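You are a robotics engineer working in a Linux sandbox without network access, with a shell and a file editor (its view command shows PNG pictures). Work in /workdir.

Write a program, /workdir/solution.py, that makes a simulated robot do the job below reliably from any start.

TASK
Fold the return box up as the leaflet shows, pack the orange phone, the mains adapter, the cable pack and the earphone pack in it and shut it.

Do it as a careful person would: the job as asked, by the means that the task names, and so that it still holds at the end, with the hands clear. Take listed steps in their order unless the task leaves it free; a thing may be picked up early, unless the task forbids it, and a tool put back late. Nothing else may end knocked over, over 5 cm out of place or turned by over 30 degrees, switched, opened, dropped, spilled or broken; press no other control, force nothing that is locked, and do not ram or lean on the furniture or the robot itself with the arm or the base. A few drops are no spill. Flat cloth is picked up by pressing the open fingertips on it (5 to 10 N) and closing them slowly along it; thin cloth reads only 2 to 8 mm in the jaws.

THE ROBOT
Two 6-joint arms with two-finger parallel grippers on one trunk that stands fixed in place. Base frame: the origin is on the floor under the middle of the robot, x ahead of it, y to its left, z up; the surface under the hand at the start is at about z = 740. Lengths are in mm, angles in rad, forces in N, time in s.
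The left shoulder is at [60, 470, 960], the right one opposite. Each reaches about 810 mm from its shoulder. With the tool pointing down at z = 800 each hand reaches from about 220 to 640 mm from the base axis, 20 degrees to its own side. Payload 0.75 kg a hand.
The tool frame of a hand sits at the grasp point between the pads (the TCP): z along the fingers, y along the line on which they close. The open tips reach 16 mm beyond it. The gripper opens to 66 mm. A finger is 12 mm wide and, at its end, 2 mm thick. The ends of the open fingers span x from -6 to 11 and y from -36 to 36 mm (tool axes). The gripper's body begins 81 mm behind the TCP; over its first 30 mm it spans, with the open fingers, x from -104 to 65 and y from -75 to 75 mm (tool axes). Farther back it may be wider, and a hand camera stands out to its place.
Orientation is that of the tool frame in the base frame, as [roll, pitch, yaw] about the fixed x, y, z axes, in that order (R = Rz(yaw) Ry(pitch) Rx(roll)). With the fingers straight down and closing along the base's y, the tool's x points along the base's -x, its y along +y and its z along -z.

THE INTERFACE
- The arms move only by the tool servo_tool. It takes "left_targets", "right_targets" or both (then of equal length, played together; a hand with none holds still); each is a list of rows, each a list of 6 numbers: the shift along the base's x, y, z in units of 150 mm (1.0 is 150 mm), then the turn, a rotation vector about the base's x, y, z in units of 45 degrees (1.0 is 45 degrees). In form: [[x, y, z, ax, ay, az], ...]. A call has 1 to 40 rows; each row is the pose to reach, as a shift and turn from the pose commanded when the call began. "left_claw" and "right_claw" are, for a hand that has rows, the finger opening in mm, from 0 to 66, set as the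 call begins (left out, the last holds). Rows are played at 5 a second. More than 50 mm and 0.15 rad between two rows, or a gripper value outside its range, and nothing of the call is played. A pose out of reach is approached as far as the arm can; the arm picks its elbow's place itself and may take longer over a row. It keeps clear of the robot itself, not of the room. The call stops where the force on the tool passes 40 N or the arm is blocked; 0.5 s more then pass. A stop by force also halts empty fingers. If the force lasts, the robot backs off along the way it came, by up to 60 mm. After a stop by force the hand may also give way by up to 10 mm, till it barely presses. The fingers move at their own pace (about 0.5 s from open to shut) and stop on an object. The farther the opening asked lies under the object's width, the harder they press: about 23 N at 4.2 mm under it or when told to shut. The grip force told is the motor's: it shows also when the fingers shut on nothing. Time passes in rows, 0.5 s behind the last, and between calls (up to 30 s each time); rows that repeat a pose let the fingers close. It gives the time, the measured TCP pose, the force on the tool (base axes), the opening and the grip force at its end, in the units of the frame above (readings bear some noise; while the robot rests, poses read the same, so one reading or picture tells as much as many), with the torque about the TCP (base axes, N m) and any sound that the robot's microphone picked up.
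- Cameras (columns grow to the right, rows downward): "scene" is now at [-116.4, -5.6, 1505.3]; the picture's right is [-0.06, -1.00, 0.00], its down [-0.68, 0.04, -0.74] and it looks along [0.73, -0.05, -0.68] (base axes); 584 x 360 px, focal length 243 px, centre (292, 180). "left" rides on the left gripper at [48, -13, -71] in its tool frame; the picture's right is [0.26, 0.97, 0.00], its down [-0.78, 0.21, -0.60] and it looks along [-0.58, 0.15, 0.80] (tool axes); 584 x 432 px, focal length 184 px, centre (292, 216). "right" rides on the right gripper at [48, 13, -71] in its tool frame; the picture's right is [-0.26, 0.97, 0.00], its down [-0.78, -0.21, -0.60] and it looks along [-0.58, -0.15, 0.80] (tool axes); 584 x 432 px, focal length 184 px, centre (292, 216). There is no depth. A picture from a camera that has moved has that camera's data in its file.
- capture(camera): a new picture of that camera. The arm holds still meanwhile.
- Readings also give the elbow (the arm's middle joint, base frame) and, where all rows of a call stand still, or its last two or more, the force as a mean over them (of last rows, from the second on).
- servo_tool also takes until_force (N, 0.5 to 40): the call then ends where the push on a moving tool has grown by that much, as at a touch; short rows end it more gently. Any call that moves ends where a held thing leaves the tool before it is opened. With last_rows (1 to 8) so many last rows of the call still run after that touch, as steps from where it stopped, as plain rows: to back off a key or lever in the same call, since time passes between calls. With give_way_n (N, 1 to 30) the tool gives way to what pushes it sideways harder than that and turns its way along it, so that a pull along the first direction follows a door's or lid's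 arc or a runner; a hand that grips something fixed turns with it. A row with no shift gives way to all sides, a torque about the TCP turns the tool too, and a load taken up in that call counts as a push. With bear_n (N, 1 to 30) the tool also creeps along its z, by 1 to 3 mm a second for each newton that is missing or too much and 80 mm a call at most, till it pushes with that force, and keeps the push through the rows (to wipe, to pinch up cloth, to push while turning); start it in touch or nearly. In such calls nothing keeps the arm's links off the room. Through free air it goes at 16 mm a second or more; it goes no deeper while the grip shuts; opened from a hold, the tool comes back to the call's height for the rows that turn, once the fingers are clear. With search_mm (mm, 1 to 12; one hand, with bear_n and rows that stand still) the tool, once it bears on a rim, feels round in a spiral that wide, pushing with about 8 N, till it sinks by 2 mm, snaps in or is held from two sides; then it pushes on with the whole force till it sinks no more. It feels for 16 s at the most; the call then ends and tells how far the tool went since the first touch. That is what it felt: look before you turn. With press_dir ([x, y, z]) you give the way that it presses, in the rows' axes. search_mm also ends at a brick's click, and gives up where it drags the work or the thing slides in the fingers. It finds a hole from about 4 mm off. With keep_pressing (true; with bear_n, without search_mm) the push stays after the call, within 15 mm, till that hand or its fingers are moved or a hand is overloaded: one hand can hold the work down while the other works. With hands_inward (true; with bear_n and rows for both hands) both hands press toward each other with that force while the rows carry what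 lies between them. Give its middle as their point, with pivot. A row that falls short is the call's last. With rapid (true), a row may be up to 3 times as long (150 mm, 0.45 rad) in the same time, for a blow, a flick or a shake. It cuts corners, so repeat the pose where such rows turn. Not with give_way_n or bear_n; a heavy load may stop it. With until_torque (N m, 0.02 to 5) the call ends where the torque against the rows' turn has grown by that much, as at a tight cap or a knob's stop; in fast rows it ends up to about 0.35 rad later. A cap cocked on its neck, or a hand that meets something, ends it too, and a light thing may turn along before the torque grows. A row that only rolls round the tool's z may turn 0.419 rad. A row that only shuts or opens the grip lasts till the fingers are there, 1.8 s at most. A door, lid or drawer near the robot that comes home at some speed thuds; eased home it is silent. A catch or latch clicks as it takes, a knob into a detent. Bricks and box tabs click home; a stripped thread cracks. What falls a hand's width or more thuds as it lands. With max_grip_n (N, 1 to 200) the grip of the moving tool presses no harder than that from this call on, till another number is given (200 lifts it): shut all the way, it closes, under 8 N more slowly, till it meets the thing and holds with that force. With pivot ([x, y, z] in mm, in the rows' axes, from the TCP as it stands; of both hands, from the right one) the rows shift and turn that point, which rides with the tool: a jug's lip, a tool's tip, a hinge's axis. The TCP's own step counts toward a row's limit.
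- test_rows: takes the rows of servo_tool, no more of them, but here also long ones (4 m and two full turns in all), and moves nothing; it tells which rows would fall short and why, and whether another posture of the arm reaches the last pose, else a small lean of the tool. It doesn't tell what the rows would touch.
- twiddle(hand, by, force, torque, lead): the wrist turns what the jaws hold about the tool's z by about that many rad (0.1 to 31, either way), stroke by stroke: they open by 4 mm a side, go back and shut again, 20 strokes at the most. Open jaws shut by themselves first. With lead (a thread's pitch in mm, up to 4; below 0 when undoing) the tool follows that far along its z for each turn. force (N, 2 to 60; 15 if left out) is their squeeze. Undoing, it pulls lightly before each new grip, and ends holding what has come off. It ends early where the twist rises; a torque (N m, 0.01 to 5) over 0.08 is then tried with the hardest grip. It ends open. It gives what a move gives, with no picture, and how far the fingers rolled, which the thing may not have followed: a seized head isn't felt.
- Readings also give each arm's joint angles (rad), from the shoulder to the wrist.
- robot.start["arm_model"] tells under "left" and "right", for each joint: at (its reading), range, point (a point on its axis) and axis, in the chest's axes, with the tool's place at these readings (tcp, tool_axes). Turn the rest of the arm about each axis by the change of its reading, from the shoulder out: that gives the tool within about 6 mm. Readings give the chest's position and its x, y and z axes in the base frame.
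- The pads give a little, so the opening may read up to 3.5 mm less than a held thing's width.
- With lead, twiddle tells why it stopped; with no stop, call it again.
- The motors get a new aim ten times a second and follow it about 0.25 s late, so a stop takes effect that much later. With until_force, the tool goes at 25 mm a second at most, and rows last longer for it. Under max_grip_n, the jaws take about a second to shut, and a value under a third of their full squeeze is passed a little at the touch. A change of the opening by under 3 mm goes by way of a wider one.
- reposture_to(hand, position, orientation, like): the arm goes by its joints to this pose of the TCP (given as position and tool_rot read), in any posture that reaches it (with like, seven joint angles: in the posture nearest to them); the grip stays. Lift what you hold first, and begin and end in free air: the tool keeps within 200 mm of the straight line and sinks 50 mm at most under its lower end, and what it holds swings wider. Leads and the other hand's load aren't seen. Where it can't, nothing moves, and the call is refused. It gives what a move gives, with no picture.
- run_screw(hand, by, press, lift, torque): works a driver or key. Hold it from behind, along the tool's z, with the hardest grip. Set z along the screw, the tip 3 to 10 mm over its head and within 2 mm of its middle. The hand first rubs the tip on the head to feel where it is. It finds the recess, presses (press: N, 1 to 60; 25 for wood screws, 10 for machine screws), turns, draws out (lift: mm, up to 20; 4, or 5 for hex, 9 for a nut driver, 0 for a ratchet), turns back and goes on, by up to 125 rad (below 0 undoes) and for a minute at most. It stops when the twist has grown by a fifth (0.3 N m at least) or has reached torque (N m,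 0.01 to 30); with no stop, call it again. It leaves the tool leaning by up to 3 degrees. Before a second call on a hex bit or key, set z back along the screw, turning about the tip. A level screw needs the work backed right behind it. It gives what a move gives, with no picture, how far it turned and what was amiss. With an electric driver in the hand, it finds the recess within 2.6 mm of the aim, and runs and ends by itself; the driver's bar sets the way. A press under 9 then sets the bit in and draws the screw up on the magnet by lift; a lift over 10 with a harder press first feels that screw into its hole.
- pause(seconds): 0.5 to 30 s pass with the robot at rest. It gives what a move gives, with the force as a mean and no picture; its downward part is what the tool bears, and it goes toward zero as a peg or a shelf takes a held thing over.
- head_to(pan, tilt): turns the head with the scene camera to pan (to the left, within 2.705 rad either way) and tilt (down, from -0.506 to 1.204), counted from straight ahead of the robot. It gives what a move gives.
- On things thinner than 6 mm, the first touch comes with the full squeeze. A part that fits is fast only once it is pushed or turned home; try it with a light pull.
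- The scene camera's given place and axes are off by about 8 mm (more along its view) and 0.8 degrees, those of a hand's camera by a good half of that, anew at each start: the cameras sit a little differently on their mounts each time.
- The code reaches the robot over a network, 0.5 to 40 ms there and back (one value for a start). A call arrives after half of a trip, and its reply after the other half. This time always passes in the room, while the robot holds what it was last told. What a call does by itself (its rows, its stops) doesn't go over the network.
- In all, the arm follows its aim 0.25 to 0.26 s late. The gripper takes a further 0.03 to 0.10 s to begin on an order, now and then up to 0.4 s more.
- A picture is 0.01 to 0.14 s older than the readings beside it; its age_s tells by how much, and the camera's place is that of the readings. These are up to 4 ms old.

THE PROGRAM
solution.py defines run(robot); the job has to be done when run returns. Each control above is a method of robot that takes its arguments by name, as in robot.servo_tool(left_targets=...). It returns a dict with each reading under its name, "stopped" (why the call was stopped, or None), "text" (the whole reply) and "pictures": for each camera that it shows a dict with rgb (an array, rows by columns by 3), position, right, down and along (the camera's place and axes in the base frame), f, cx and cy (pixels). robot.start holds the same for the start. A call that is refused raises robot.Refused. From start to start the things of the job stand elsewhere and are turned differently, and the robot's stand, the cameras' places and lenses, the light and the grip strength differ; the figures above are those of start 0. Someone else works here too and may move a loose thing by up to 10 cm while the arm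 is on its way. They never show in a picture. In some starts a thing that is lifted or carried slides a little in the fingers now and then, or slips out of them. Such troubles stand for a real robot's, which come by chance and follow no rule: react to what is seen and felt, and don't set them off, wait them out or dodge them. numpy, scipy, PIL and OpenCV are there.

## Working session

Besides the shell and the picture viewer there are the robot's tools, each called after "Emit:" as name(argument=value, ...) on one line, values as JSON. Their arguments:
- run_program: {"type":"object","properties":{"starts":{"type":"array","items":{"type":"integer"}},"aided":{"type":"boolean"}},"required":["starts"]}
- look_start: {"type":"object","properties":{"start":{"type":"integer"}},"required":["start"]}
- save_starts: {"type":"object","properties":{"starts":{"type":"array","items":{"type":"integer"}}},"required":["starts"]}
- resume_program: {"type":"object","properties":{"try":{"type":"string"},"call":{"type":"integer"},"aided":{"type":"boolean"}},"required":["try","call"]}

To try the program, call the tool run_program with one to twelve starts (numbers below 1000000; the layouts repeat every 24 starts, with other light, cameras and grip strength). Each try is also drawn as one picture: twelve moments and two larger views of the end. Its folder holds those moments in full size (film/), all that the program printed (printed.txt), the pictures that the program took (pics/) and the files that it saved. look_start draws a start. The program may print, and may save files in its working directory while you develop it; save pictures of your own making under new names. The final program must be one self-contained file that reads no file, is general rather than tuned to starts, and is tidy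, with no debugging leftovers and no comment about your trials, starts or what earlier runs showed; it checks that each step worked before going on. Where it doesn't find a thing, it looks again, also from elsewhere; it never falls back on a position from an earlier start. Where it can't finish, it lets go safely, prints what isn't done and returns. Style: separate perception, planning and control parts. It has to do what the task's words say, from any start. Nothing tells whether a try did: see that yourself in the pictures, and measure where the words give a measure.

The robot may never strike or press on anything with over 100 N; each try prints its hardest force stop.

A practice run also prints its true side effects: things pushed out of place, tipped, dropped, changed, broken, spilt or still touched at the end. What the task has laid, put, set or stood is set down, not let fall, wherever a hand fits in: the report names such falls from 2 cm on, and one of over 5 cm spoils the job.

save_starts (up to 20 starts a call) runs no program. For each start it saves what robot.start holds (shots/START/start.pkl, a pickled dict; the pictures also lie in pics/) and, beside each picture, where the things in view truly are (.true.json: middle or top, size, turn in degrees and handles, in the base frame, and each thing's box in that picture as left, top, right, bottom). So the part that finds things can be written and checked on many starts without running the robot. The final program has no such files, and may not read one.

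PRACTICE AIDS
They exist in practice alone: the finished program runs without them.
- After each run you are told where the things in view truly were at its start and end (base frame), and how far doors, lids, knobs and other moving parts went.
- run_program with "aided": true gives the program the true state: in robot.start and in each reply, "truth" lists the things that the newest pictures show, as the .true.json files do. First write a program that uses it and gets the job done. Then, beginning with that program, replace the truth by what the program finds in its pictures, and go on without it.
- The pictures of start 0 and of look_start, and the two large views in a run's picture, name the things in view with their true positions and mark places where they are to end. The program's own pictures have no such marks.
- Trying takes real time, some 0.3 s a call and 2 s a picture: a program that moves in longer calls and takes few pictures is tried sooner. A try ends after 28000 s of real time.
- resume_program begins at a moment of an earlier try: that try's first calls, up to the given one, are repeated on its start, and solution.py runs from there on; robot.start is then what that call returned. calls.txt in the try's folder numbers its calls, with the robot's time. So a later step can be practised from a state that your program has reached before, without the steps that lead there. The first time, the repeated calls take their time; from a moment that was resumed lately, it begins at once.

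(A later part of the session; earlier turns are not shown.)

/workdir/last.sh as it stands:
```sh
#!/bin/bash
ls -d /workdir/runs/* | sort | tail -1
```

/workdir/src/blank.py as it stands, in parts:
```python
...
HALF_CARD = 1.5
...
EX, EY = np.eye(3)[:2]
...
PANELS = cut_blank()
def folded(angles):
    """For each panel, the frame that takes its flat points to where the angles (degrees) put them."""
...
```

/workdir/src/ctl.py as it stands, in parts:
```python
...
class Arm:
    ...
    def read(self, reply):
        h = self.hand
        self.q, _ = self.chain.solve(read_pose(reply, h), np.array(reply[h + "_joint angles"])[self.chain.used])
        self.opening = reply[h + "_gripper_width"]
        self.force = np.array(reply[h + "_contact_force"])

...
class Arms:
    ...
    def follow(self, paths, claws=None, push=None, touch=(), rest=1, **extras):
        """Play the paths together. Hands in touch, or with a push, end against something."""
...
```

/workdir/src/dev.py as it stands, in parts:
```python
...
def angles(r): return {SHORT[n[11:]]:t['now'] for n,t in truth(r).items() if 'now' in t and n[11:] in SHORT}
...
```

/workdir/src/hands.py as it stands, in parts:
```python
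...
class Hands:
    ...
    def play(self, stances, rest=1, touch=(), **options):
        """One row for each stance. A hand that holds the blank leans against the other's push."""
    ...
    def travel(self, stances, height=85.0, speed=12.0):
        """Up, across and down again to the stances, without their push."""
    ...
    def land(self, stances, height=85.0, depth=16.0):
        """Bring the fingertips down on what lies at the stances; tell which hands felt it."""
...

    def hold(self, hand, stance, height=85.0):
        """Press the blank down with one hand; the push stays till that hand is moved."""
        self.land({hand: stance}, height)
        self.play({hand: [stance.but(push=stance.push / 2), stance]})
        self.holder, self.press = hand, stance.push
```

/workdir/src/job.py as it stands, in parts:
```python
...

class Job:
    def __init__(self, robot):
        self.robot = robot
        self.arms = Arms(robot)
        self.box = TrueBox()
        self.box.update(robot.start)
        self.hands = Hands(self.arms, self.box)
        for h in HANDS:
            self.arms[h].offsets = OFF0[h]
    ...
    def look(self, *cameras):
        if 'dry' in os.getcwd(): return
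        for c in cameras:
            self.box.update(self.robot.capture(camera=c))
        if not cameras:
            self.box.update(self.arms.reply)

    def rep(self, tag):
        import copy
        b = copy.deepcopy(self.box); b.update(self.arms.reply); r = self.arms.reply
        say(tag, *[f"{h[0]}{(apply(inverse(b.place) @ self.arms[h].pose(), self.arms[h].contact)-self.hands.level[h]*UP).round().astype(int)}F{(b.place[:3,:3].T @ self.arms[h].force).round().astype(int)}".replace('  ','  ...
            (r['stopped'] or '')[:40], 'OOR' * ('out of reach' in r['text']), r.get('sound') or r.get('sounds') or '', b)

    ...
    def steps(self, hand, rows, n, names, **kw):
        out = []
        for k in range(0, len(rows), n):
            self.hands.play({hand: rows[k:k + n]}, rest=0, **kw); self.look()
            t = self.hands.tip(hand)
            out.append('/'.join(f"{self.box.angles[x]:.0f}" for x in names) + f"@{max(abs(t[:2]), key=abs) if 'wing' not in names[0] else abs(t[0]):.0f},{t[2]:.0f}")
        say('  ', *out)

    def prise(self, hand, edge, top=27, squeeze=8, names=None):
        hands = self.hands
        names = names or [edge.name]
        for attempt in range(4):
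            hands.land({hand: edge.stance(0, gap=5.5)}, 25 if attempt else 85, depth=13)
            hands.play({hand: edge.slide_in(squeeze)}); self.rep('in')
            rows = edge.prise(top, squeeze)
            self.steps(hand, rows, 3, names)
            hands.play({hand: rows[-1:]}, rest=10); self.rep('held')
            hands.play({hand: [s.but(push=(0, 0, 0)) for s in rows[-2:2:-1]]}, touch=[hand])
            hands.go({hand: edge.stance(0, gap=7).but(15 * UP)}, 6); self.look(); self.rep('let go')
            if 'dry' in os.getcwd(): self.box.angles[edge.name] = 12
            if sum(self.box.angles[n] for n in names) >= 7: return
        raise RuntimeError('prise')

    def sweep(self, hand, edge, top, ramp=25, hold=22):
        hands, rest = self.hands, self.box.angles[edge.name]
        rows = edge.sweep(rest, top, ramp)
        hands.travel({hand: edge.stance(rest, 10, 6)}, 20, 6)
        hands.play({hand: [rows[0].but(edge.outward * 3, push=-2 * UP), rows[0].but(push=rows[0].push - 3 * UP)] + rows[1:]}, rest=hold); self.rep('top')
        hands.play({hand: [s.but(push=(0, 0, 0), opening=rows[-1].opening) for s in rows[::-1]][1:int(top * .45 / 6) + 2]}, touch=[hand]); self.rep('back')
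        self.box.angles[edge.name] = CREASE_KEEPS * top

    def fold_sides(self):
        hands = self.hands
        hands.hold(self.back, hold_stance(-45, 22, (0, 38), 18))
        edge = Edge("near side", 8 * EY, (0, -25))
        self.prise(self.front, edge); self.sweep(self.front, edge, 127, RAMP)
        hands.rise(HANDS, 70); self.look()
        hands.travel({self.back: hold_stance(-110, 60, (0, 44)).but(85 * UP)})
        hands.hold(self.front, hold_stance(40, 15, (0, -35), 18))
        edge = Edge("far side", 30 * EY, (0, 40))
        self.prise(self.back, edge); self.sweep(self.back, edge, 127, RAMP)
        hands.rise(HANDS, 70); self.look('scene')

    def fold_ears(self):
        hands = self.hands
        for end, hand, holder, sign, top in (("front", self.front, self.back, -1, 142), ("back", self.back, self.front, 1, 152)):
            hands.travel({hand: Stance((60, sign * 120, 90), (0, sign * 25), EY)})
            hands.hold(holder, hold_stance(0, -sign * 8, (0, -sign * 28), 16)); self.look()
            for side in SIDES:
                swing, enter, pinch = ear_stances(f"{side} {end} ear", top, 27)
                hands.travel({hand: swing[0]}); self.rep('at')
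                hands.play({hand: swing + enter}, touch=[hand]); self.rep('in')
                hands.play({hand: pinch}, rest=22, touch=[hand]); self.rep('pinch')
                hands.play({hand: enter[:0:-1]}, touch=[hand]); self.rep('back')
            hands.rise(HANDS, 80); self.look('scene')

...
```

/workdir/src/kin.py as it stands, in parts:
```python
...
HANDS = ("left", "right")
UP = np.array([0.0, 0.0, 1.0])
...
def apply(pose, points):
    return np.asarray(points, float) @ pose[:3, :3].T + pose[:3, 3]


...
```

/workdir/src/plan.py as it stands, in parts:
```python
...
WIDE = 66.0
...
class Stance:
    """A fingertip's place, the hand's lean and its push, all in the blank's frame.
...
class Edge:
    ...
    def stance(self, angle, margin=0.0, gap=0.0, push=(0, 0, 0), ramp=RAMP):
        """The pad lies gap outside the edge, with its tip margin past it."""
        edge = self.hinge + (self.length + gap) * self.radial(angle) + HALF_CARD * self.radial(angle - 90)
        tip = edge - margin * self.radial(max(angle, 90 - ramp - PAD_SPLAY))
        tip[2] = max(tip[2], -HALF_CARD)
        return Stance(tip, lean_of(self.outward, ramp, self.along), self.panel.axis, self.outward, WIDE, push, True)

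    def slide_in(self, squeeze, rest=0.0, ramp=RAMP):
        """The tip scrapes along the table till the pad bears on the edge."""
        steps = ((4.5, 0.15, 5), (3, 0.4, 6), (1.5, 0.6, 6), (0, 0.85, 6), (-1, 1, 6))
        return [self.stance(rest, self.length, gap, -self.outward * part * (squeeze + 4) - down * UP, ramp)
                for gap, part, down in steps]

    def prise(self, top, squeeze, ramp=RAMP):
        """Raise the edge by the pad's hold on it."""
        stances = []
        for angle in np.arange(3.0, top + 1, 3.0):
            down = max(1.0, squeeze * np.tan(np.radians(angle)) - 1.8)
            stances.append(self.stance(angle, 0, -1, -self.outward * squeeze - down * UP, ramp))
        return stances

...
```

```bash
cd /workdir && python - <<'E'
s=open('src/hands.py').read()
a=s.index("    def hold(")
s=s[:a]+'''    def hold(self, hand, stance, height=85.0, press=23.0):
        """Press the blank down with one hand; the push stays till that hand is moved."""
        self.land({hand: stance}, height)
        arm, push = self.arms[hand], 0.8 * press
        for _ in range(4):
            self.arms.follow({hand: []}, push={hand: -push * UP}, rest=2)
            lack = press - arm.force[2]
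            if abs(lack) < 2.5:
                break
            push = min(push + 1.2 * lack, 2 * press)
        self.holder, self.press, self.stance[hand] = hand, arm.push, stance
'''
open('src/hands.py','w').write(s)
s=open('src/plan.py').read()
s=s.replace("part * (squeeze + 4)","part * (squeeze + 3)")
open('src/plan.py','w').write(s)
s=open('src/job.py').read()
s=s.replace("top=27, squeeze=8","top=27, squeeze=7")
s=s.replace("""            hands.play({hand: edge.slide_in(squeeze)}); self.rep('in')""","""            hands.play({hand: edge.slide_in(squeeze)}); self.rep(f'in {hands.press[2]:.0f}')""")
open('src/job.py','w').write(s)
E
python dry.py 0 2>&1 | tail -3
```

```text
left min [ 0.5  0.2  1.  -0.   0.3 -1.8] max [1.1 0.9 2.2 1.2 1.  0.8] last [ 0.7  0.6  1.7 -0.   0.6  0.8] minabs q4 0.3
right min [ 0.5  0.2  0.9  0.3  0.3 -1.9] max [ 1.   1.1  2.1  1.2  1.  -1. ] last [ 0.8  0.9  1.5  0.6  0.6 -1.2] minabs q4 0.29
174 calls
```

Emit:
resume_program(try="026_start0", call=30, aided=true)

```text
start 0: the program crashed; ended at 224 s after 152 calls; force stops 0; side effects: rb box is still touched; picture: runs/029_start0/film.png
truly, at the start (base frame, mm): return box middle [408.0, 26.0, 741.0], turned 165.0 degrees; orange phone middle [404.0, 377.0, 748.0], turned 114.0 degrees; return box inside top [408.0, 24.0, 743.0], turned 165.0 degrees; mains adapter middle [635.0, 276.0, 751.0], turned 11.0 degrees; cable pack middle [383.0, -351.0, 750.0], turned -24.0 degrees; earphone pack middle [629.0, -350.0, 749.0], turned 174.0 degrees; return box right front ear middle [314.0, 154.0, 741.0], turned to -0.0 degrees (shut 90.0, open 0.0); return box right side middle [288.0, 57.0, 741.0], turned to 0.0 degrees (shut 90.0, open 0.0);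 return box front wall middle [433.0, 122.0, 741.0], turned to -0.0 degrees (shut 90.0, open 0.0); return box wall top middle [440.0, 149.0, 741.0], turned to -0.0 degrees (shut 90.0, open 0.0); return box inner wall middle [447.0, 175.0, 741.0], turned to -0.0 degrees (shut 90.0, open 0.0); return box lid middle [359.0, -160.0, 741.0], turned to -0.0 degrees (shut 90.0, open 0.0); return box right lid wing middle [249.0, -134.0, 741.0], turned to 0.0 degrees (shut 90.0, open 0.0); return box lid flap middle [337.0, -246.0, 741.0], turned to 0.0 degrees (shut 90.0, open 0.0); return box right back ear middle [264.0, -38.0, 741.0], turned to 0.0 degrees (shut 90.0, open 0.0); return box back wall middle [383.0, -70.0, 741.0], turned to -0.0 degrees (shut 90.0, open 0.0)
truly, at the end (base frame, mm): return box middle [391.0, -14.0, 741.0], turned 175.0 degrees; orange phone middle [404.0, 377.0, 748.0], turned 114.0 degrees; return box inside top [390.0, -15.0, 743.0], turned 175.0 degrees; mains adapter middle [635.0, 276.0, 751.0], turned 11.0 degrees; cable pack middle [383.0, -351.0, 750.0], turned -24.0 degrees; earphone pack middle [629.0, -350.0, 749.0], turned 174.0 degrees; return box left side middle [514.0, -24.0, 743.0], turned to 3.1 degrees (shut 90.0, open 0.0); return box right side middle [287.0, -5.0, 766.0], turned to 78.0 degrees (shut 90.0, open 0.0); return box left back ear middle [505.0, -122.0, 743.0], turned to 0.1 degrees (shut 90.0, open 0.0); return box back wall middle [382.0, -112.0, 742.0], turned to 0.2 degrees (shut 90.0, open 0.0); return box right back ear middle [278.0, -103.0, 765.0], turned to -1.0 degrees (shut 90.0, open 0.0); return box front wall middle [399.0, 85.0, 742.0], turned to 0.1 degrees (shut 90.0, open 0.0); return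 box right front ear middle [295.0, 95.0, 765.0], turned to -1.0 degrees (shut 90.0, open 0.0); return box left front ear middle [522.0, 76.0, 743.0], turned to 0.1 degrees (shut 90.0, open 0.0); return box wall top middle [401.0, 113.0, 742.0], turned to 0.0 degrees (shut 90.0, open 0.0); return box left lid wing middle [487.0, -218.0, 742.0], turned to 0.3 degrees (shut 90.0, open 0.0)
truly, parts that move: return box right front ear turns from 90 (shut) to 0 (open) degrees: -0 at the start, -3 to 0.2 on the way, -1 at the end; return box right side turns from 90 (shut) to 0 (open) degrees: 0 at the start, 0 to 136 on the way, 78 at the end; return box front wall turns from 90 (shut) to 0 (open) degrees: -0 at the start, -0 to 0.2 on the way, 0.1 at the end; return box wall top turns from 90 (shut) to 0 (open) degrees: -0 at the start, -0 to 0.1 on the way, 0 at the end; return box inner wall turns from 90 (shut) to 0 (open) degrees: -0 at the start, -0 to -0 on the way, 0 at the end; return box lid turns from 90 (shut) to 0 (open) degrees: -0 at the start, -0.2 to -0 on the way, -0 at the end; return box right lid wing turns from 90 (shut) to 0 (open) degrees: 0 at the start, 0 to 0.1 on the way, 0.1 at the end; return box lid flap turns from 90 (shut) to 0 (open) degrees: 0 at the start, 0 to 0.3 on the way, 0.3 at the end
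Traceback (most recent call last):
  File "/workdir/src/devjob.py", line 37, in run
    getattr(job,name)(); say('==',name,'call',base+rec.n,'clock',job.arms.reply['clock'],'out',job.box)
    ~~~~~~~~~~~~~~~~~^^
  File "/workdir/src/job.py", line 96, in fold_sides
    self.prise(self.back, edge); self.sweep(self.back, edge, 127, RAMP)
    ~~~~~~~~~~^^^^^^^^^^^^^^^^^
  File "/workdir/src/job.py", line 77, in prise
    raise RuntimeError('prise')
RuntimeError: prise
```

```bash
cd /workdir; cat $(./last.sh)/out.txt
```

```text
in -30 l[149 5 -5]F[ 27 -16 15] r[-44 22 1]F[-11 -6 24]    [399 2 179.6] 
   0@149,-5 5@147,3 14@146,11
held l[146 3 12]F[13 -2 -6] r[-43 22 1]F[-12 -10 25]    [399 1 180.0] NS16
let go l[156 10 13]F[-5 10 -6] r[-44 22 1]F[-4 -6 26]    [399 1 180.0] NS1
in -30 l[148 8 -4]F[ 27 -15 15] r[-44 22 1]F[-13 -7 24]    [398 1 179.7] NS1
   1@148,-3 10@147,5 19@145,13
held l[145 6 14]F[10 2 -7] r[-44 22 1]F[-9 -6 25]    [398 0 180.0] NS20
let go l[155 9 14]F[-6 9 -7] r[-44 22 1]F[ 3 -1 28]    [398 0 180.0] NS6
in -30 l[148 5 -4]F[ 27 -18 14] r[-44 22 1]F[-10 -5 26]    [398 0 180.0] NS6
   6@148,-4 14@146,6 23@144,13
held l[143 4 14]F[11 -2 -7] r[-44 22 1]F[-8 -5 25]    [398 -0 180.0] NS24
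let go l[156 7 13]F[-6 11 -6] r[-45 22 1]F[ 1 -2 28]    [398 -1 180.1] NS9
top l[67 4 33]F[ 8 -9 4] r[-44 22 1]F[ 1 2 28]    [398 -1 180.1] NS136 NFE-3 NBE-3
back l[117 9 39]F[-7 11 -5] r[-45 22 1]F[ 0 -2 30]    [398 -1 180.1] NS78 NFE-1 NBE-1
in -36 l[40 15 1]F[ 9 3 30] r[-145 29 4]F[-17 -1 -4]    [394 -10 178.6] NS78 NFE-1 NBE-1 FS6
   7@145,6 -0@130,10 -0@124,14
held l[40 15 1]F[ 7 2 28] r[-123 22 15]F[-14 -10 -6]    [394 -9 178.5] NS78 NFE-1 NBE-1
let go l[40 15 1]F[-6 10 27] r[-155 30 14]F[15 7 4]    [394 -9 178.5] NS78 NFE-1 NBE-1
in -36 l[40 15 1]F[10 1 32] r[-145 31 1]F[-25 -7 -6]    [393 -10 177.5] NS78 NFE-1 NBE-1 FS2
   5@145,3 0@137,12 0@125,14
held l[40 14 1]F[ 9 -1 28] r[-123 22 14]F[7 6 2]    [393 -10 177.7] NS78 NFE-1 NBE-1
let go l[40 14 1]F[-5 9 27] r[-154 29 14]F[14 9 4]    [393 -10 177.7] NS78 NFE-1 NBE-1
in -36 l[40 14 1]F[16 -4 30] r[-145 31 4]F[-20 -4 -4]    [391 -12 176.4] NS78 NFE-1 NBE-1 FS5
   6@146,5 0@132,13 0@122,11
held l[40 13 1]F[ 4 6 31] r[-121 24 12]F[-1 0 -5]    [392 -12 176.4] NS78 NFE-1 NBE-1
let go l[40 13 1]F[ 1 3 25] r[-156 29 12]F[14 8 3]    [392 -12 176.5] NS78 NFE-1 NBE-1
in -36 l[40 13 1]F[13 -3 34] r[-145 31 3]F[-32 -12 -5]    [390 -13 175.2] NS78 NFE-1 NBE-1 FS5
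   5@145,4 17@144,14 3@124,14
held l[39 13 1]F[ 5 2 33] r[-123 24 14]F[-3 -1 -4]    [390 -14 175.1] NS78 NFE-1 NBE-1 FS3
let go l[40 13 1]F[ 0 6 27] r[-155 31 12]F[14 9 4]    [391 -14 175.1] NS78 NFE-1 NBE-1 FS3
```

```bash
cd /workdir && python - <<'E'
s=open('src/plan.py').read()
s=s.replace("steps = ((4.5, 0.15, 5), (3, 0.4, 6), (1.5, 0.6, 6), (0, 0.85, 6), (-1, 1, 6))","steps = ((5.5, 0, 12), (4.5, 0.2, 15), (3, 0.5, 15), (1.5, 0.7, 15), (0, 0.9, 15), (-1, 1, 15), (-1, 1, 11))")
s=s.replace("part * (squeeze + 3)","part * (squeeze + 5)")
s=s.replace("""            down = max(1.0, squeeze * np.tan(np.radians(angle)) - 1.8)
""","""            down = max(7.0 - angle * 2 / 3, 1.0, squeeze * np.tan(np.radians(angle)) - 1.8)
""")
open('src/plan.py','w').write(s)
s=open('src/job.py').read()
s=s.replace("""            rows = edge.prise(top, squeeze)
            self.steps(hand, rows, 3, names)
            hands.play({hand: rows[-1:]}, rest=10); self.rep('held')
""","""            rows, first = edge.prise(top + 15, squeeze), hands.tip(hand)[2]
            count = top // 3
            self.steps(hand, rows[:count], 3, names)
            while count < len(rows) and hands.tip(hand)[2] - first < edge.length * np.sin(np.radians(top)) - 2:
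                count += 1
                self.steps(hand, rows[count - 1:count], 3, names)
            rows = rows[:count]
            hands.play({hand: rows[-1:]}, rest=10); self.rep('held')
""")
s=s.replace("""            hands.land({hand: edge.stance(0, gap=5.5)}, 25 if attempt else 85, depth=13)
""","""            say('land', hands.land({hand: edge.stance(0, gap=5.5)}, 25 if attempt else 85, depth=13), hands.tip(hand), self.arms[hand].force)
""")
open('src/job.py','w').write(s)
E
python dry.py 0 2>&1 | tail -3
```

```text
left min [ 0.5  0.2  1.  -0.   0.3 -1.8] max [1.1 0.9 2.2 1.2 1.  0.9] last [ 0.7  0.6  1.7 -0.   0.6  0.8] minabs q4 0.3
right min [ 0.5  0.2  0.9  0.3  0.3 -1.9] max [ 1.   1.1  2.1  1.2  1.  -1. ] last [ 0.8  0.9  1.5  0.6  0.6 -1.2] minabs q4 0.29
174 calls
```

Emit:
resume_program(try="026_start0", call=30, aided=true)

```text
start 0: the program crashed; ended at 398 s after 263 calls; force stops 6, the hardest at 40 N; side effects: rb box is still touched; picture: runs/030_start0/film.png
truly, at the start (base frame, mm): return box middle [408.0, 26.0, 741.0], turned 165.0 degrees; orange phone middle [404.0, 377.0, 748.0], turned 114.0 degrees; return box inside top [408.0, 24.0, 743.0], turned 165.0 degrees; mains adapter middle [635.0, 276.0, 751.0], turned 11.0 degrees; cable pack middle [383.0, -351.0, 750.0], turned -24.0 degrees; earphone pack middle [629.0, -350.0, 749.0], turned 174.0 degrees; return box right front ear middle [314.0, 154.0, 741.0], turned to -0.0 degrees (shut 90.0, open 0.0); return box right side middle [288.0, 57.0, 741.0], turned to 0.0 degrees (shut 90.0, open 0.0); return box front wall middle [433.0, 122.0, 741.0], turned to -0.0 degrees (shut 90.0, open 0.0); return box wall top middle [440.0,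 149.0, 741.0], turned to -0.0 degrees (shut 90.0, open 0.0); return box inner wall middle [447.0, 175.0, 741.0], turned to -0.0 degrees (shut 90.0, open 0.0); return box lid middle [359.0, -160.0, 741.0], turned to -0.0 degrees (shut 90.0, open 0.0); return box right lid wing middle [249.0, -134.0, 741.0], turned to 0.0 degrees (shut 90.0, open 0.0); return box lid flap middle [337.0, -246.0, 741.0], turned to 0.0 degrees (shut 90.0, open 0.0); return box right back ear middle [264.0, -38.0, 741.0], turned to 0.0 degrees (shut 90.0, open 0.0); return box back wall middle [383.0, -70.0, 741.0], turned to -0.0 degrees (shut 90.0, open 0.0)
truly, at the end (base frame, mm): return box middle [401.0, -57.0, 741.0], turned 174.0 degrees; orange phone middle [404.0, 377.0, 748.0], turned 114.0 degrees; return box inside top [401.0, -59.0, 743.0], turned 174.0 degrees; cable pack middle [378.0, -382.0, 750.0], turned -6.0 degrees; earphone pack middle [629.0, -350.0, 749.0], turned 174.0 degrees; return box inner wall middle [417.0, 96.0, 743.0], turned to 0.7 degrees (shut 90.0, open 0.0); return box wall top middle [414.0, 69.0, 742.0], turned to 0.5 degrees (shut 90.0, open 0.0); return box front wall middle [411.0, 41.0, 742.0], turned to 0.7 degrees (shut 90.0, open 0.0); return box back wall middle [390.0, -156.0, 742.0], turned to 0.1 degrees (shut 90.0, open 0.0); return box right side middle [297.0, -46.0, 766.0], turned to 77.1 degrees (shut 90.0, open 0.0); return box left side middle [510.0, -69.0, 764.0], turned to 64.1 degrees (shut 90.0, open 0.0); return box left front ear middle [521.0, 30.0, 763.0], turned to -1.0 degrees (shut 90.0, open 0.0); return box right front ear middle [308.0, 53.0, 765.0], turned to 0.9 degrees (shut 90.0, open 0.0); return box right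 back ear middle [287.0, -144.0, 765.0], turned to 1.0 degrees (shut 90.0, open 0.0); return box left back ear middle [500.0, -167.0, 763.0], turned to -1.2 degrees (shut 90.0, open 0.0); return box lid middle [380.0, -249.0, 742.0], turned to -0.1 degrees (shut 90.0, open 0.0)
truly, parts that move: return box right front ear turns from 90 (shut) to 0 (open) degrees: -0 at the start, -2.1 to 14 on the way, 0.9 at the end; return box right side turns from 90 (shut) to 0 (open) degrees: 0 at the start, 0 to 135.4 on the way, 77.1 at the end; return box front wall turns from 90 (shut) to 0 (open) degrees: -0 at the start, -4.4 to 2.1 on the way, 0.7 at the end; return box wall top turns from 90 (shut) to 0 (open) degrees: -0 at the start, -0.8 to 5.5 on the way, 0.5 at the end; return box inner wall turns from 90 (shut) to 0 (open) degrees: -0 at the start, -0.7 to 4.7 on the way, 0.7 at the end; return box lid turns from 90 (shut) to 0 (open) degrees: -0 at the start, -0.1 to -0 on the way, -0.1 at the end; return box right lid wing turns from 90 (shut) to 0 (open) degrees: 0 at the start, 0 to 0.4 on the way, 0.4 at the end; return box lid flap turns from 90 (shut) to 0 (open) degrees: 0 at the start, 0 to 0.3 on the way, 0.3 at the end
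Traceback (most recent call last):
  File "/workdir/src/devjob.py", line 37, in run
    getattr(job,name)(); say('==',name,'call',base+rec.n,'clock',job.arms.reply['clock'],'out',job.box)
    ~~~~~~~~~~~~~~~~~^^
  File "/workdir/src/job.py", line 122, in lift_front
    self.prise(self.front, edge, 27, 5, ['front wall', 'wall top', 'inner wall'])
    ~~~~~~~~~~^^^^^^^^^^^^^^^^^^^^^^^^^^^^^^^^^^^^^^^^^^^^^^^^^^^^^^^^^^^^^^^^^^^
  File "/workdir/src/job.py", line 82, in prise
    raise RuntimeError('prise')
RuntimeError: prise
```

```bash
cd /workdir; cat $(./last.sh)/out.txt | sed 's/ [NF][FB]E-[0-9]?\?//g'
```

```text
land [] [152.2   7.9  -5.9] [-5.4  9.6  7. ]
in -30 l[150 2 -6]F[ 2 -1 0] r[-45 22 1]F[2 3 3] stopped in row 8 (left hand): the force    [399 2 179.7] 
   0@148,-5 24@144,15 41@136,27
held l[133 10 28]F[ 10 -12 3] r[-39 27 1]F[-5 0 13]    [400 -6 181.6] NS46
let go l[152 15 25]F[-6 12 -6] r[-40 27 1]F[ 3 2 14]    [400 -6 181.6] NS21
top l[61 4 33]F[ 4 -7 3] r[-40 27 1]F[-3 0 12]    [400 -6 181.6] NS81
back l[114 12 41]F[-8 12 -5] r[-40 27 2]F[ 3 4 16]    [400 -6 181.6] NS66
land [] [-157.6   27.9   -2.4] [-10.6  -8.5   8.7]
in -34 l[38 16 1]F[12 1 30] r[-145 35 -2]F[-35 -9 -4]    [395 -11 179.7] NS66
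   1@136,10 1@129,10 1@124,15
   1@122,16
   1@122,17
   1@121,19
held l[38 16 1]F[ 4 3 27] r[-119 21 18]F[-8 -4 -2]    [396 -11 180.0] NS66 FS1
let go l[38 15 1]F[-4 8 22] r[-156 30 14]F[16 8 4]    [396 -11 180.0] NS66 FS1
land ['right'] [-157.3   29.1   -1.3] [-14.9 -10.5  10.4]
in -34 l[38 15 1]F[15 -2 30] r[-145 35 -1]F[-36 -10 -4]    [394 -13 178.6] NS66 FS1
   1@135,4 1@129,9 1@123,15
   1@121,16
   1@121,17
   1@119,19
   1@117,18
   1@117,20
held l[38 15 1]F[ 7 -1 29] r[-116 24 20]F[-11 -7 -6]    [394 -13 178.8] NS66 FS1
let go l[38 15 1]F[ 1 1 26] r[-156 30 13]F[15 9 4]    [394 -13 178.8] NS66 FS1
land [] [-156.2   28.5   -1.1] [-8.3 -7.3  8.6]
in -34 l[38 14 1]F[14 -3 32] r[-145 35 -1]F[-37 -10 -4]    [393 -15 177.5] NS66 FS1
   6@145,4 18@144,15 6@136,21
held l[38 14 1]F[10 -3 30] r[-124 22 20]F[-2 -2 -4]    [393 -15 177.4] NS66 FS6
let go l[38 14 1]F[ 0 4 25] r[-155 31 14]F[14 9 4]    [393 -15 177.5] NS66 FS6
land [] [-157.3   28.    -1.3] [-10.5  -7.8   9.4]
in -34 l[38 14 1]F[11 -1 35] r[-145 34 -1]F[-31 -7 -3]    [391 -16 176.0] NS66 FS6
   11@145,3 22@143,11 31@139,19
   35@138,21
held l[38 14 1]F[10 -2 31] r[-137 31 22]F[-18 -6 -5]    [391 -16 176.2] NS66 FS37
let go l[38 14 1]F[ 4 0 26] r[-154 31 13]F[13 9 4]    [392 -16 176.2] NS66 FS17
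top l[38 14 1]F[ 5 2 29] r[-69 28 31]F[-10 -5 -3]    [392 -16 176.2] NS66 FS135
back l[38 14 1]F[ 1 2 25] r[-119 30 33]F[13 7 3]    [392 -16 176.2] NS66 FS78
== fold_sides call 160 clock 207.2 out [389 -11 176.1] NS66 FS78
at l[ 132 -100 13]F[ 1 -3 4] r[-1 7 1]F[-3 -9 23]    [389 -10 176.0] NS68 NFE2 FS78
in l[100 -75 7]F[-4 5 1] r[-1 4 3]F[1 8 4] stopped in row 8 (left hand): the force    [403 -26 171.0 t1 z743] FW-4 WT2 IW2 BW1 NS112 NFE14 FS78
pinch l[105 -58 10]F[ 5 -4 3] r[12 0 1]F[-3 -7 19]    [412 -36 170.0] WT1 IW1 NS105 NFE5 FS78
back l[ 117 -107 11]F[-7 7 -5] r[12 -2 1]F[ -7 -11 20]    [413 -39 168.5] IW1 NS87 NFE3 FS77
at l[ -86 -144 11]F[10 -4 3] r[12 -2 1]F[-5 -9 20]    [413 -40 168.6] IW1 NS78 NFE1 FS77
in l[-33 -78 13]F[17 -9 3] r[12 -2 1]F[-4 -8 20]    [413 -40 168.7] NS78 NFE1 FS76
pinch l[-38 -78 14]F[-14 8 -5] r[13 -2 1]F[-5 -7 21]    [413 -40 168.7] NS77 NFE1 FS76
back l[ -36 -128 12]F[ 4 -1 -1] r[12 -2 1]F[-4 -6 21]    [412 -40 168.6] NS77 NFE1 FS76
at l[-1 -8 1]F[ 4 1 19] r[133 101 19]F[-1 -1 2]  OOR  [410 -46 169.1] NS77 NFE1 FS76
in l[-1 -8 1]F[ 3 1 20] r[133 101 19]F[0 1 2]  OOR  [410 -46 169.1] NS77 NFE1 FS76
pinch l[-1 -5 3]F[-5 0 31] r[103 65 1]F[14 20 14]    [423 -33 171.9] FW1 BW-2 NS113 NFE1 NBE7 FS76
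back l[ 1 -3 3]F[-6 -1 30] r[109 108 1]F[-5 -8 -7]    [431 -27 176.1] FW1 NS97 NFE1 NBE8 FS76
at l[ 0 -3 3]F[-6 -1 31] r[-93 138 8]F[6 5 4]    [431 -27 176.0] FW1 NS78 NFE1 NBE1 FS76
in l[ 0 -3 3]F[-5 -1 30] r[-42 73 13]F[12 7 4]    [431 -27 176.0] FW1 NS78 NFE1 NBE1 FS64
pinch l[ 0 -3 3]F[-5 -3 30] r[-54 75 12]F[-10 -7 -6]    [431 -27 176.0] FW1 NS78 NFE1 NBE1 FS64
back l[ 0 -3 3]F[-4 -2 32] r[-47 123 14]F[-10 -7 -6]    [430 -27 176.0] FW1 NS78 NFE1 NBE1 FS64
== fold_ears call 214 clock 301.9 out [425 -17 176.1] NS77 NFE1 NBE1 FS64
land ['left'] [   0.8 -180.6   -1.5] [-9.3  8.7 10.2]
in -33 l[ 0 -176 -2]F[0 0 3] r[ 1 19 1]F[1 4 7] stopped in row 5 (left hand): the force    [424 -20 176.0] NS77 NFE1 NBE1 FS64
   1/-1/-1@156,50 1/-1/-1@141,67 1/-1/-1@135,79
held l[ -2 -134 82]F[-4 4 -4] r[ 2 16 2]F[-6 -3 11]    [420 -27 174.5] FW1 WT-1 NS77 NFE1 NBE1 FS64
let go l[ -10 -166 52]F[-10 9 -3] r[ 1 16 2]F[-5 -8 13]    [419 -28 174.5] FW1 WT-1 NS77 NFE1 NBE1 FS64
land [] [  -3.3 -178.2   -1.5] [-2.3  2.8  5.9]
in -33 l[ -3 -177 -1]F[-2 1 2] r[ 1 13 2]F[4 5 3] stopped in row 7 (left hand): the force    [418 -33 173.8] IW-1 NS77 NFE1 NBE1 FS64
   0/-0/-0@169,23 0/-0/-0@158,35 0/-0/-0@152,49
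held l[ 3 -151 52]F[-6 5 -4] r[ 2 13 2]F[-7 -8 11]    [413 -39 174.1] NS77 NFE1 NBE1 FS64
let go l[ -4 -183 20]F[-11 10 -5] r[ 2 13 2]F[-3 -7 11]    [412 -39 174.0] NS77 NFE1 NBE1 FS64
land ['left'] [  -2.  -181.    -1.7] [-3.8  4.9 11.9]
in -33 l[ -3 -176 -2]F[ 3 -2 3] r[ 1 11 2]F[2 5 5] stopped in row 7 (left hand): the force    [411 -43 173.4] NS77 NFE1 NBE1 FS64
   1/1/1@167,16 1/1/1@158,32 1/1/1@152,46
held l[ 5 -151 48]F[ 1 -3 -5] r[ 3 11 2]F[-9 -8 10]    [407 -47 173.6] FW1 WT1 NS77 NFE1 NBE1 FS64
let go l[ -4 -184 15]F[-12 10 -5] r[ 2 11 3]F[-3 -6 11]    [406 -49 173.8] FW1 WT1 NS77 NFE1 NBE1 FS64
land ['left'] [   0.9 -182.3   -1.4] [-7.7  5.8 15.3]
in -33 l[ 0 -176 -1]F[ 4 -2 4] r[ 2 10 3]F[3 6 5] stopped in row 6 (left hand): the force    [405 -51 173.4] FW1 WT1 NS77 NFE1 NBE1 FS64
   2/6/5@175,13 1/0/1@160,31 1/0/1@153,45
held l[ 7 -153 47]F[-2 2 -5] r[ 3 10 2]F[-8 -8 11]    [401 -57 173.8] FW1 IW1 NS77 NFE1 NBE1 FS64
let go l[ -1 -183 14]F[-12 10 -4] r[ 3 10 3]F[-2 -6 12]    [401 -57 173.8] FW1 IW1 NS77 NFE1 NBE1 FS64
```

```bash
cd /workdir && python - <<'E'
s=open('src/plan.py').read()
s=s.replace("steps = ((5.5, 0, 12), (4.5, 0.2, 15), (3, 0.5, 15), (1.5, 0.7, 15), (0, 0.9, 15), (-1, 1, 15), (-1, 1, 11))","steps = ((4.5, 0.15, 5), (3, 0.4, 7), (1.5, 0.6, 7), (0, 0.85, 7), (-1, 1, 7))")
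s=s.replace("part * (squeeze + 5)","part * (squeeze + 3)")
a=s.index("    def prise("); b=s.index("    def sweep(")
s=s[:a]+'''    def prise(self, top, squeeze, roll=20.0):
        """Raise the edge by the pad's hold on it; the hand rolls so that the inner finger stays down."""
        stances = []
        for angle in np.arange(3.0, top + 1, 3.0):
            rise = (self.length - 1) * np.sin(np.radians(angle)) - 2 * HALF_CARD
            ramp = -min(np.degrees(np.arcsin(min(rise / WIDE, 1))), roll)
            down = max(1.0, squeeze * np.tan(np.radians(angle)) - 1.8)
            stances.append(self.stance(angle, 0, -1, -self.outward * squeeze - down * UP, ramp))
        return stances

'''+s[b:]
open('src/plan.py','w').write(s)
s=open('src/job.py').read()
s=s.replace("""+ f"@{max(abs(t[:2]), key=abs) if 'wing' not in names[0] else abs(t[0]):.0f},{t[2]:.0f}")""","""+ f"@{t[0]:.0f},{t[1]:.0f},{t[2]:.0f}")""")
s=s.replace("top=27, squeeze=7, names=None","top=27, squeeze=8, names=None, roll=20").replace("edge.prise(top + 15, squeeze)","edge.prise(top + 9, squeeze, roll)")
s=s.replace("""            say('land', hands.land({hand: edge.stance(0, gap=5.5)}, 25 if attempt else 85, depth=13), hands.tip(hand), self.arms[hand].force)
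""","""            hands.land({hand: edge.stance(0, gap=5.5)}, 25 if attempt else 85, depth=13)
""")
s=s.replace("self.prise(self.front, edge, 27, 5, ['front wall', 'wall top', 'inner wall'])","self.prise(self.front, edge, 27, 5, ['front wall', 'wall top', 'inner wall'], -6)")
s=s.replace("self.prise(self.front, edge); self.sweep","self.prise(self.front, edge, 27, 7, roll=12); self.sweep")
a=s.index("                swing, enter, pinch = ear_stances"); b=s.index("            hands.rise(HANDS, 80); self.look('scene')")
s=s[:a]+'''                name = f"{side} {end} ear"
                rows = ear_swing(name, self.box.angles[f"{side} side"], 120, *EARS[name])
                hands.travel({hand: rows[0]}); self.rep('at')
                self.steps(hand, rows, 2, [f"{side} side", name], touch=[hand])
                hands.play({hand: rows[-2:-8:-1]}, touch=[hand]); self.rep('back')
'''+s[b:]
s=s.replace("class Job:","""EARS = {'near front ear': (10, 46, 20), 'far front ear': (22, 46, 20), 'near back ear': (10, 46, 10), 'far back ear': (10, 40, 27)}
def ear_swing(name, side_angle, top, height, radius, lean):
    panel = PANELS[name]; sign, end = np.sign(panel.hinge[:2])
    spot = np.array([sign * (99 + height), panel.hinge[1], 0.0]) + panel.outward * radius
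    rows = []
    for angle in np.r_[np.arange(-14, top - 3, 9.0), top]:
        place = folded({panel.parent: side_angle, name: angle})[name]
        rows.append(Stance(apply(place, spot) - place[:3, 2] * np.interp(angle, [0, 90], [14, 7]), (0, end * lean), EY))
    return rows

class Job:""")
open('src/job.py','w').write(s)
E
python dry.py 0 2>&1 | tail -3
```

```text
left min [ 0.6  0.2  1.  -0.   0.3 -1.8] max [1.1 0.9 2.1 1.2 1.1 0.8] last [ 0.7  0.6  1.7 -0.   0.6  0.8] minabs q4 0.3
right min [ 0.5  0.3  0.9  0.2  0.4 -1.9] max [ 1.   1.1  1.9  1.2  1.  -0.6] last [ 0.8  0.9  1.5  0.6  0.6 -1.2] minabs q4 0.45
194 calls
```

```bash
cd /workdir && ls && cat from.txt; cat solution.py; wc -l src/*.py; cat src/job.py
```

```text
boxposes.pkl
cal.pkl
cal1.py
cal2.py
dry.py
from.txt
ident.py
ident2.py
ident3.py
ident4.py
last.sh
lg.py
pics
runs
shots
show.py
solution.py
src
start0
v
026 centre_blank
import sys; sys.path.insert(0,'/workdir/src')
from job import *
run=staged(Job,['centre_blank','fold_sides','fold_ears','lift_front'])
   73 src/blank.py
   23 src/clash.py
  201 src/ctl.py
   32 src/dev.py
   40 src/devjob.py
   91 src/hands.py
  132 src/job.py
  105 src/kin.py
   53 src/model0.py
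  110 src/plan.py
   22 src/plot.py
   24 src/rec.py
  906 total
from devjob import *

HOME = np.array([405.0, 0.0])


EARS = {'near front ear': (10, 46, 20), 'far front ear': (22, 46, 20), 'near back ear': (10, 46, 10), 'far back ear': (10, 40, 27)}
def ear_swing(name, side_angle, top, height, radius, lean):
    panel = PANELS[name]; sign, end = np.sign(panel.hinge[:2])
    spot = np.array([sign * (99 + height), panel.hinge[1], 0.0]) + panel.outward * radius
    rows = []
    for angle in np.r_[np.arange(-14, top - 3, 9.0), top]:
        place = folded({panel.parent: side_angle, name: angle})[name]
        rows.append(Stance(apply(place, spot) - place[:3, 2] * np.interp(angle, [0, 90], [14, 7]), (0, end * lean), EY))
    return rows

class Job:
    def __init__(self, robot):
        self.robot = robot
        self.arms = Arms(robot)
        self.box = TrueBox()
        self.box.update(robot.start)
        self.hands = Hands(self.arms, self.box)
        for h in HANDS:
            self.arms[h].offsets = OFF0[h]
            self.arms[h].goal = self.arms[h].pose()
        self.front, self.back = HANDS if self.box.place[1, 1] < 0 else HANDS[::-1]

    def look(self, *cameras):
        if 'dry' in os.getcwd(): return
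        for c in cameras:
            self.box.update(self.robot.capture(camera=c))
        if not cameras:
            self.box.update(self.arms.reply)

    def rep(self, tag):
        import copy
        b = copy.deepcopy(self.box); b.update(self.arms.reply); r = self.arms.reply
        say(tag, *[f"{h[0]}{(apply(inverse(b.place) @ self.arms[h].pose(), self.arms[h].contact)-self.hands.level[h]*UP).round().astype(int)}F{(b.place[:3,:3].T @ self.arms[h].force).round().astype(int)}".replace('  ',' ').replace('  ',' ') for h in HANDS],
            (r['stopped'] or '')[:40], 'OOR' * ('out of reach' in r['text']), r.get('sound') or r.get('sounds') or '', b)

    def centre_blank(self):
        for attempt in range(3):
            if np.linalg.norm(self.box.place[:2, 3] - HOME) < 8 and abs(self.box.yaw - 180) < 3: break
            self.drag(25 if attempt else 85)
        self.look('scene')

    def drag(self, height):
        hands, box = self.hands, self.box
        holds = {self.front: hold_stance(0, -90, (0, -15), 8), self.back: hold_stance(0, 160, (0, 15), 8)}
        hands.land(holds, height); self.rep('landed')
        hands.play({h: [s.but(push=s.push / 2), s] for h, s in holds.items()})
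        start = box.place
        turn = -np.arctan2(-start[1, 0], -start[0, 0])
        shift = np.r_[HOME - start[:2, 3], 0]
        count = int(max(np.linalg.norm(shift) + 200 * abs(turn), 1) / 6) + 1
        places = [frame(rot(UP * turn * k / count) @ start[:3, :3], start[:3, 3] + shift * k / count) for k in range(1, count + 1)]
        paths, push = {}, {}
        for h, s in holds.items():
            paths[h] = [displaced(s.pose(p, h)[0], np.r_[hands.level[h] * UP, 0, 0, 0]) for p in places]
            way = unit(paths[h][-1][:3, 3] - paths[h][0][:3, 3])
            push[h] = s.push + way * 7
        self.arms.follow(paths, push=push); self.rep('dragged')
        for h in HANDS: self.arms[h].settle()
        hands.rise(HANDS, 25); self.look(); self.rep('up')

    def steps(self, hand, rows, n, names, **kw):
        out = []
        for k in range(0, len(rows), n):
            self.hands.play({hand: rows[k:k + n]}, rest=0, **kw); self.look()
            t = self.hands.tip(hand)
            out.append('/'.join(f"{self.box.angles[x]:.0f}" for x in names) + f"@{t[0]:.0f},{t[1]:.0f},{t[2]:.0f}")
        say('  ', *out)

    def prise(self, hand, edge, top=27, squeeze=8, names=None, roll=20):
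        hands = self.hands
        names = names or [edge.name]
        for attempt in range(4):
            hands.land({hand: edge.stance(0, gap=5.5)}, 25 if attempt else 85, depth=13)
            hands.play({hand: edge.slide_in(squeeze)}); self.rep(f'in {hands.press[2]:.0f}')
            rows, first = edge.prise(top + 9, squeeze, roll), hands.tip(hand)[2]
            count = top // 3
            self.steps(hand, rows[:count], 3, names)
            while count < len(rows) and hands.tip(hand)[2] - first < edge.length * np.sin(np.radians(top)) - 2:
                count += 1
                self.steps(hand, rows[count - 1:count], 3, names)
            rows = rows[:count]
            hands.play({hand: rows[-1:]}, rest=10); self.rep('held')
            hands.play({hand: [s.but(push=(0, 0, 0)) for s in rows[-2:2:-1]]}, touch=[hand])
            hands.go({hand: edge.stance(0, gap=7).but(15 * UP)}, 6); self.look(); self.rep('let go')
            if 'dry' in os.getcwd(): self.box.angles[edge.name] = 12
            if sum(self.box.angles[n] for n in names) >= 7: return
        raise RuntimeError('prise')

    def sweep(self, hand, edge, top, ramp=25, hold=22):
        hands, rest = self.hands, self.box.angles[edge.name]
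        rows = edge.sweep(rest, top, ramp)
        hands.travel({hand: edge.stance(rest, 10, 6)}, 20, 6)
        hands.play({hand: [rows[0].but(edge.outward * 3, push=-2 * UP), rows[0].but(push=rows[0].push - 3 * UP)] + rows[1:]}, rest=hold); self.rep('top')
        hands.play({hand: [s.but(push=(0, 0, 0), opening=rows[-1].opening) for s in rows[::-1]][1:int(top * .45 / 6) + 2]}, touch=[hand]); self.rep('back')
        self.box.angles[edge.name] = CREASE_KEEPS * top

    def fold_sides(self):
        hands = self.hands
        hands.hold(self.back, hold_stance(-45, 22, (0, 38), 18))
        edge = Edge("near side", 8 * EY, (0, -25))
        self.prise(self.front, edge, 27, 7, roll=12); self.sweep(self.front, edge, 127, RAMP)
        hands.rise(HANDS, 70); self.look()
        hands.travel({self.back: hold_stance(-110, 60, (0, 44)).but(85 * UP)})
        hands.hold(self.front, hold_stance(40, 15, (0, -35), 18))
        edge = Edge("far side", 30 * EY, (0, 40))
        self.prise(self.back, edge); self.sweep(self.back, edge, 127, RAMP)
        hands.rise(HANDS, 70); self.look('scene')

    def fold_ears(self):
        hands = self.hands
        for end, hand, holder, sign, top in (("front", self.front, self.back, -1, 142), ("back", self.back, self.front, 1, 152)):
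            hands.travel({hand: Stance((60, sign * 120, 90), (0, sign * 25), EY)})
            hands.hold(holder, hold_stance(0, -sign * 8, (0, -sign * 28), 16)); self.look()
            for side in SIDES:
                name = f"{side} {end} ear"
                rows = ear_swing(name, self.box.angles[f"{side} side"], 120, *EARS[name])
                hands.travel({hand: rows[0]}); self.rep('at')
                self.steps(hand, rows, 2, [f"{side} side", name], touch=[hand])
                hands.play({hand: rows[-2:-8:-1]}, touch=[hand]); self.rep('back')
            hands.rise(HANDS, 80); self.look('scene')

    def lift_front(self):
        hands = self.hands
        hands.travel({self.front: Stance((0, -170, 90), (0, 0), EX)})
        hands.hold(self.back, hold_stance(0, 20, (0, 30), 18)); self.look()
        edge = Edge("inner wall", 0 * EY, (8, 0), hinge=(0, -74, 0), length=102.3)
        self.prise(self.front, edge, 27, 5, ['front wall', 'wall top', 'inner wall'], -6)
```

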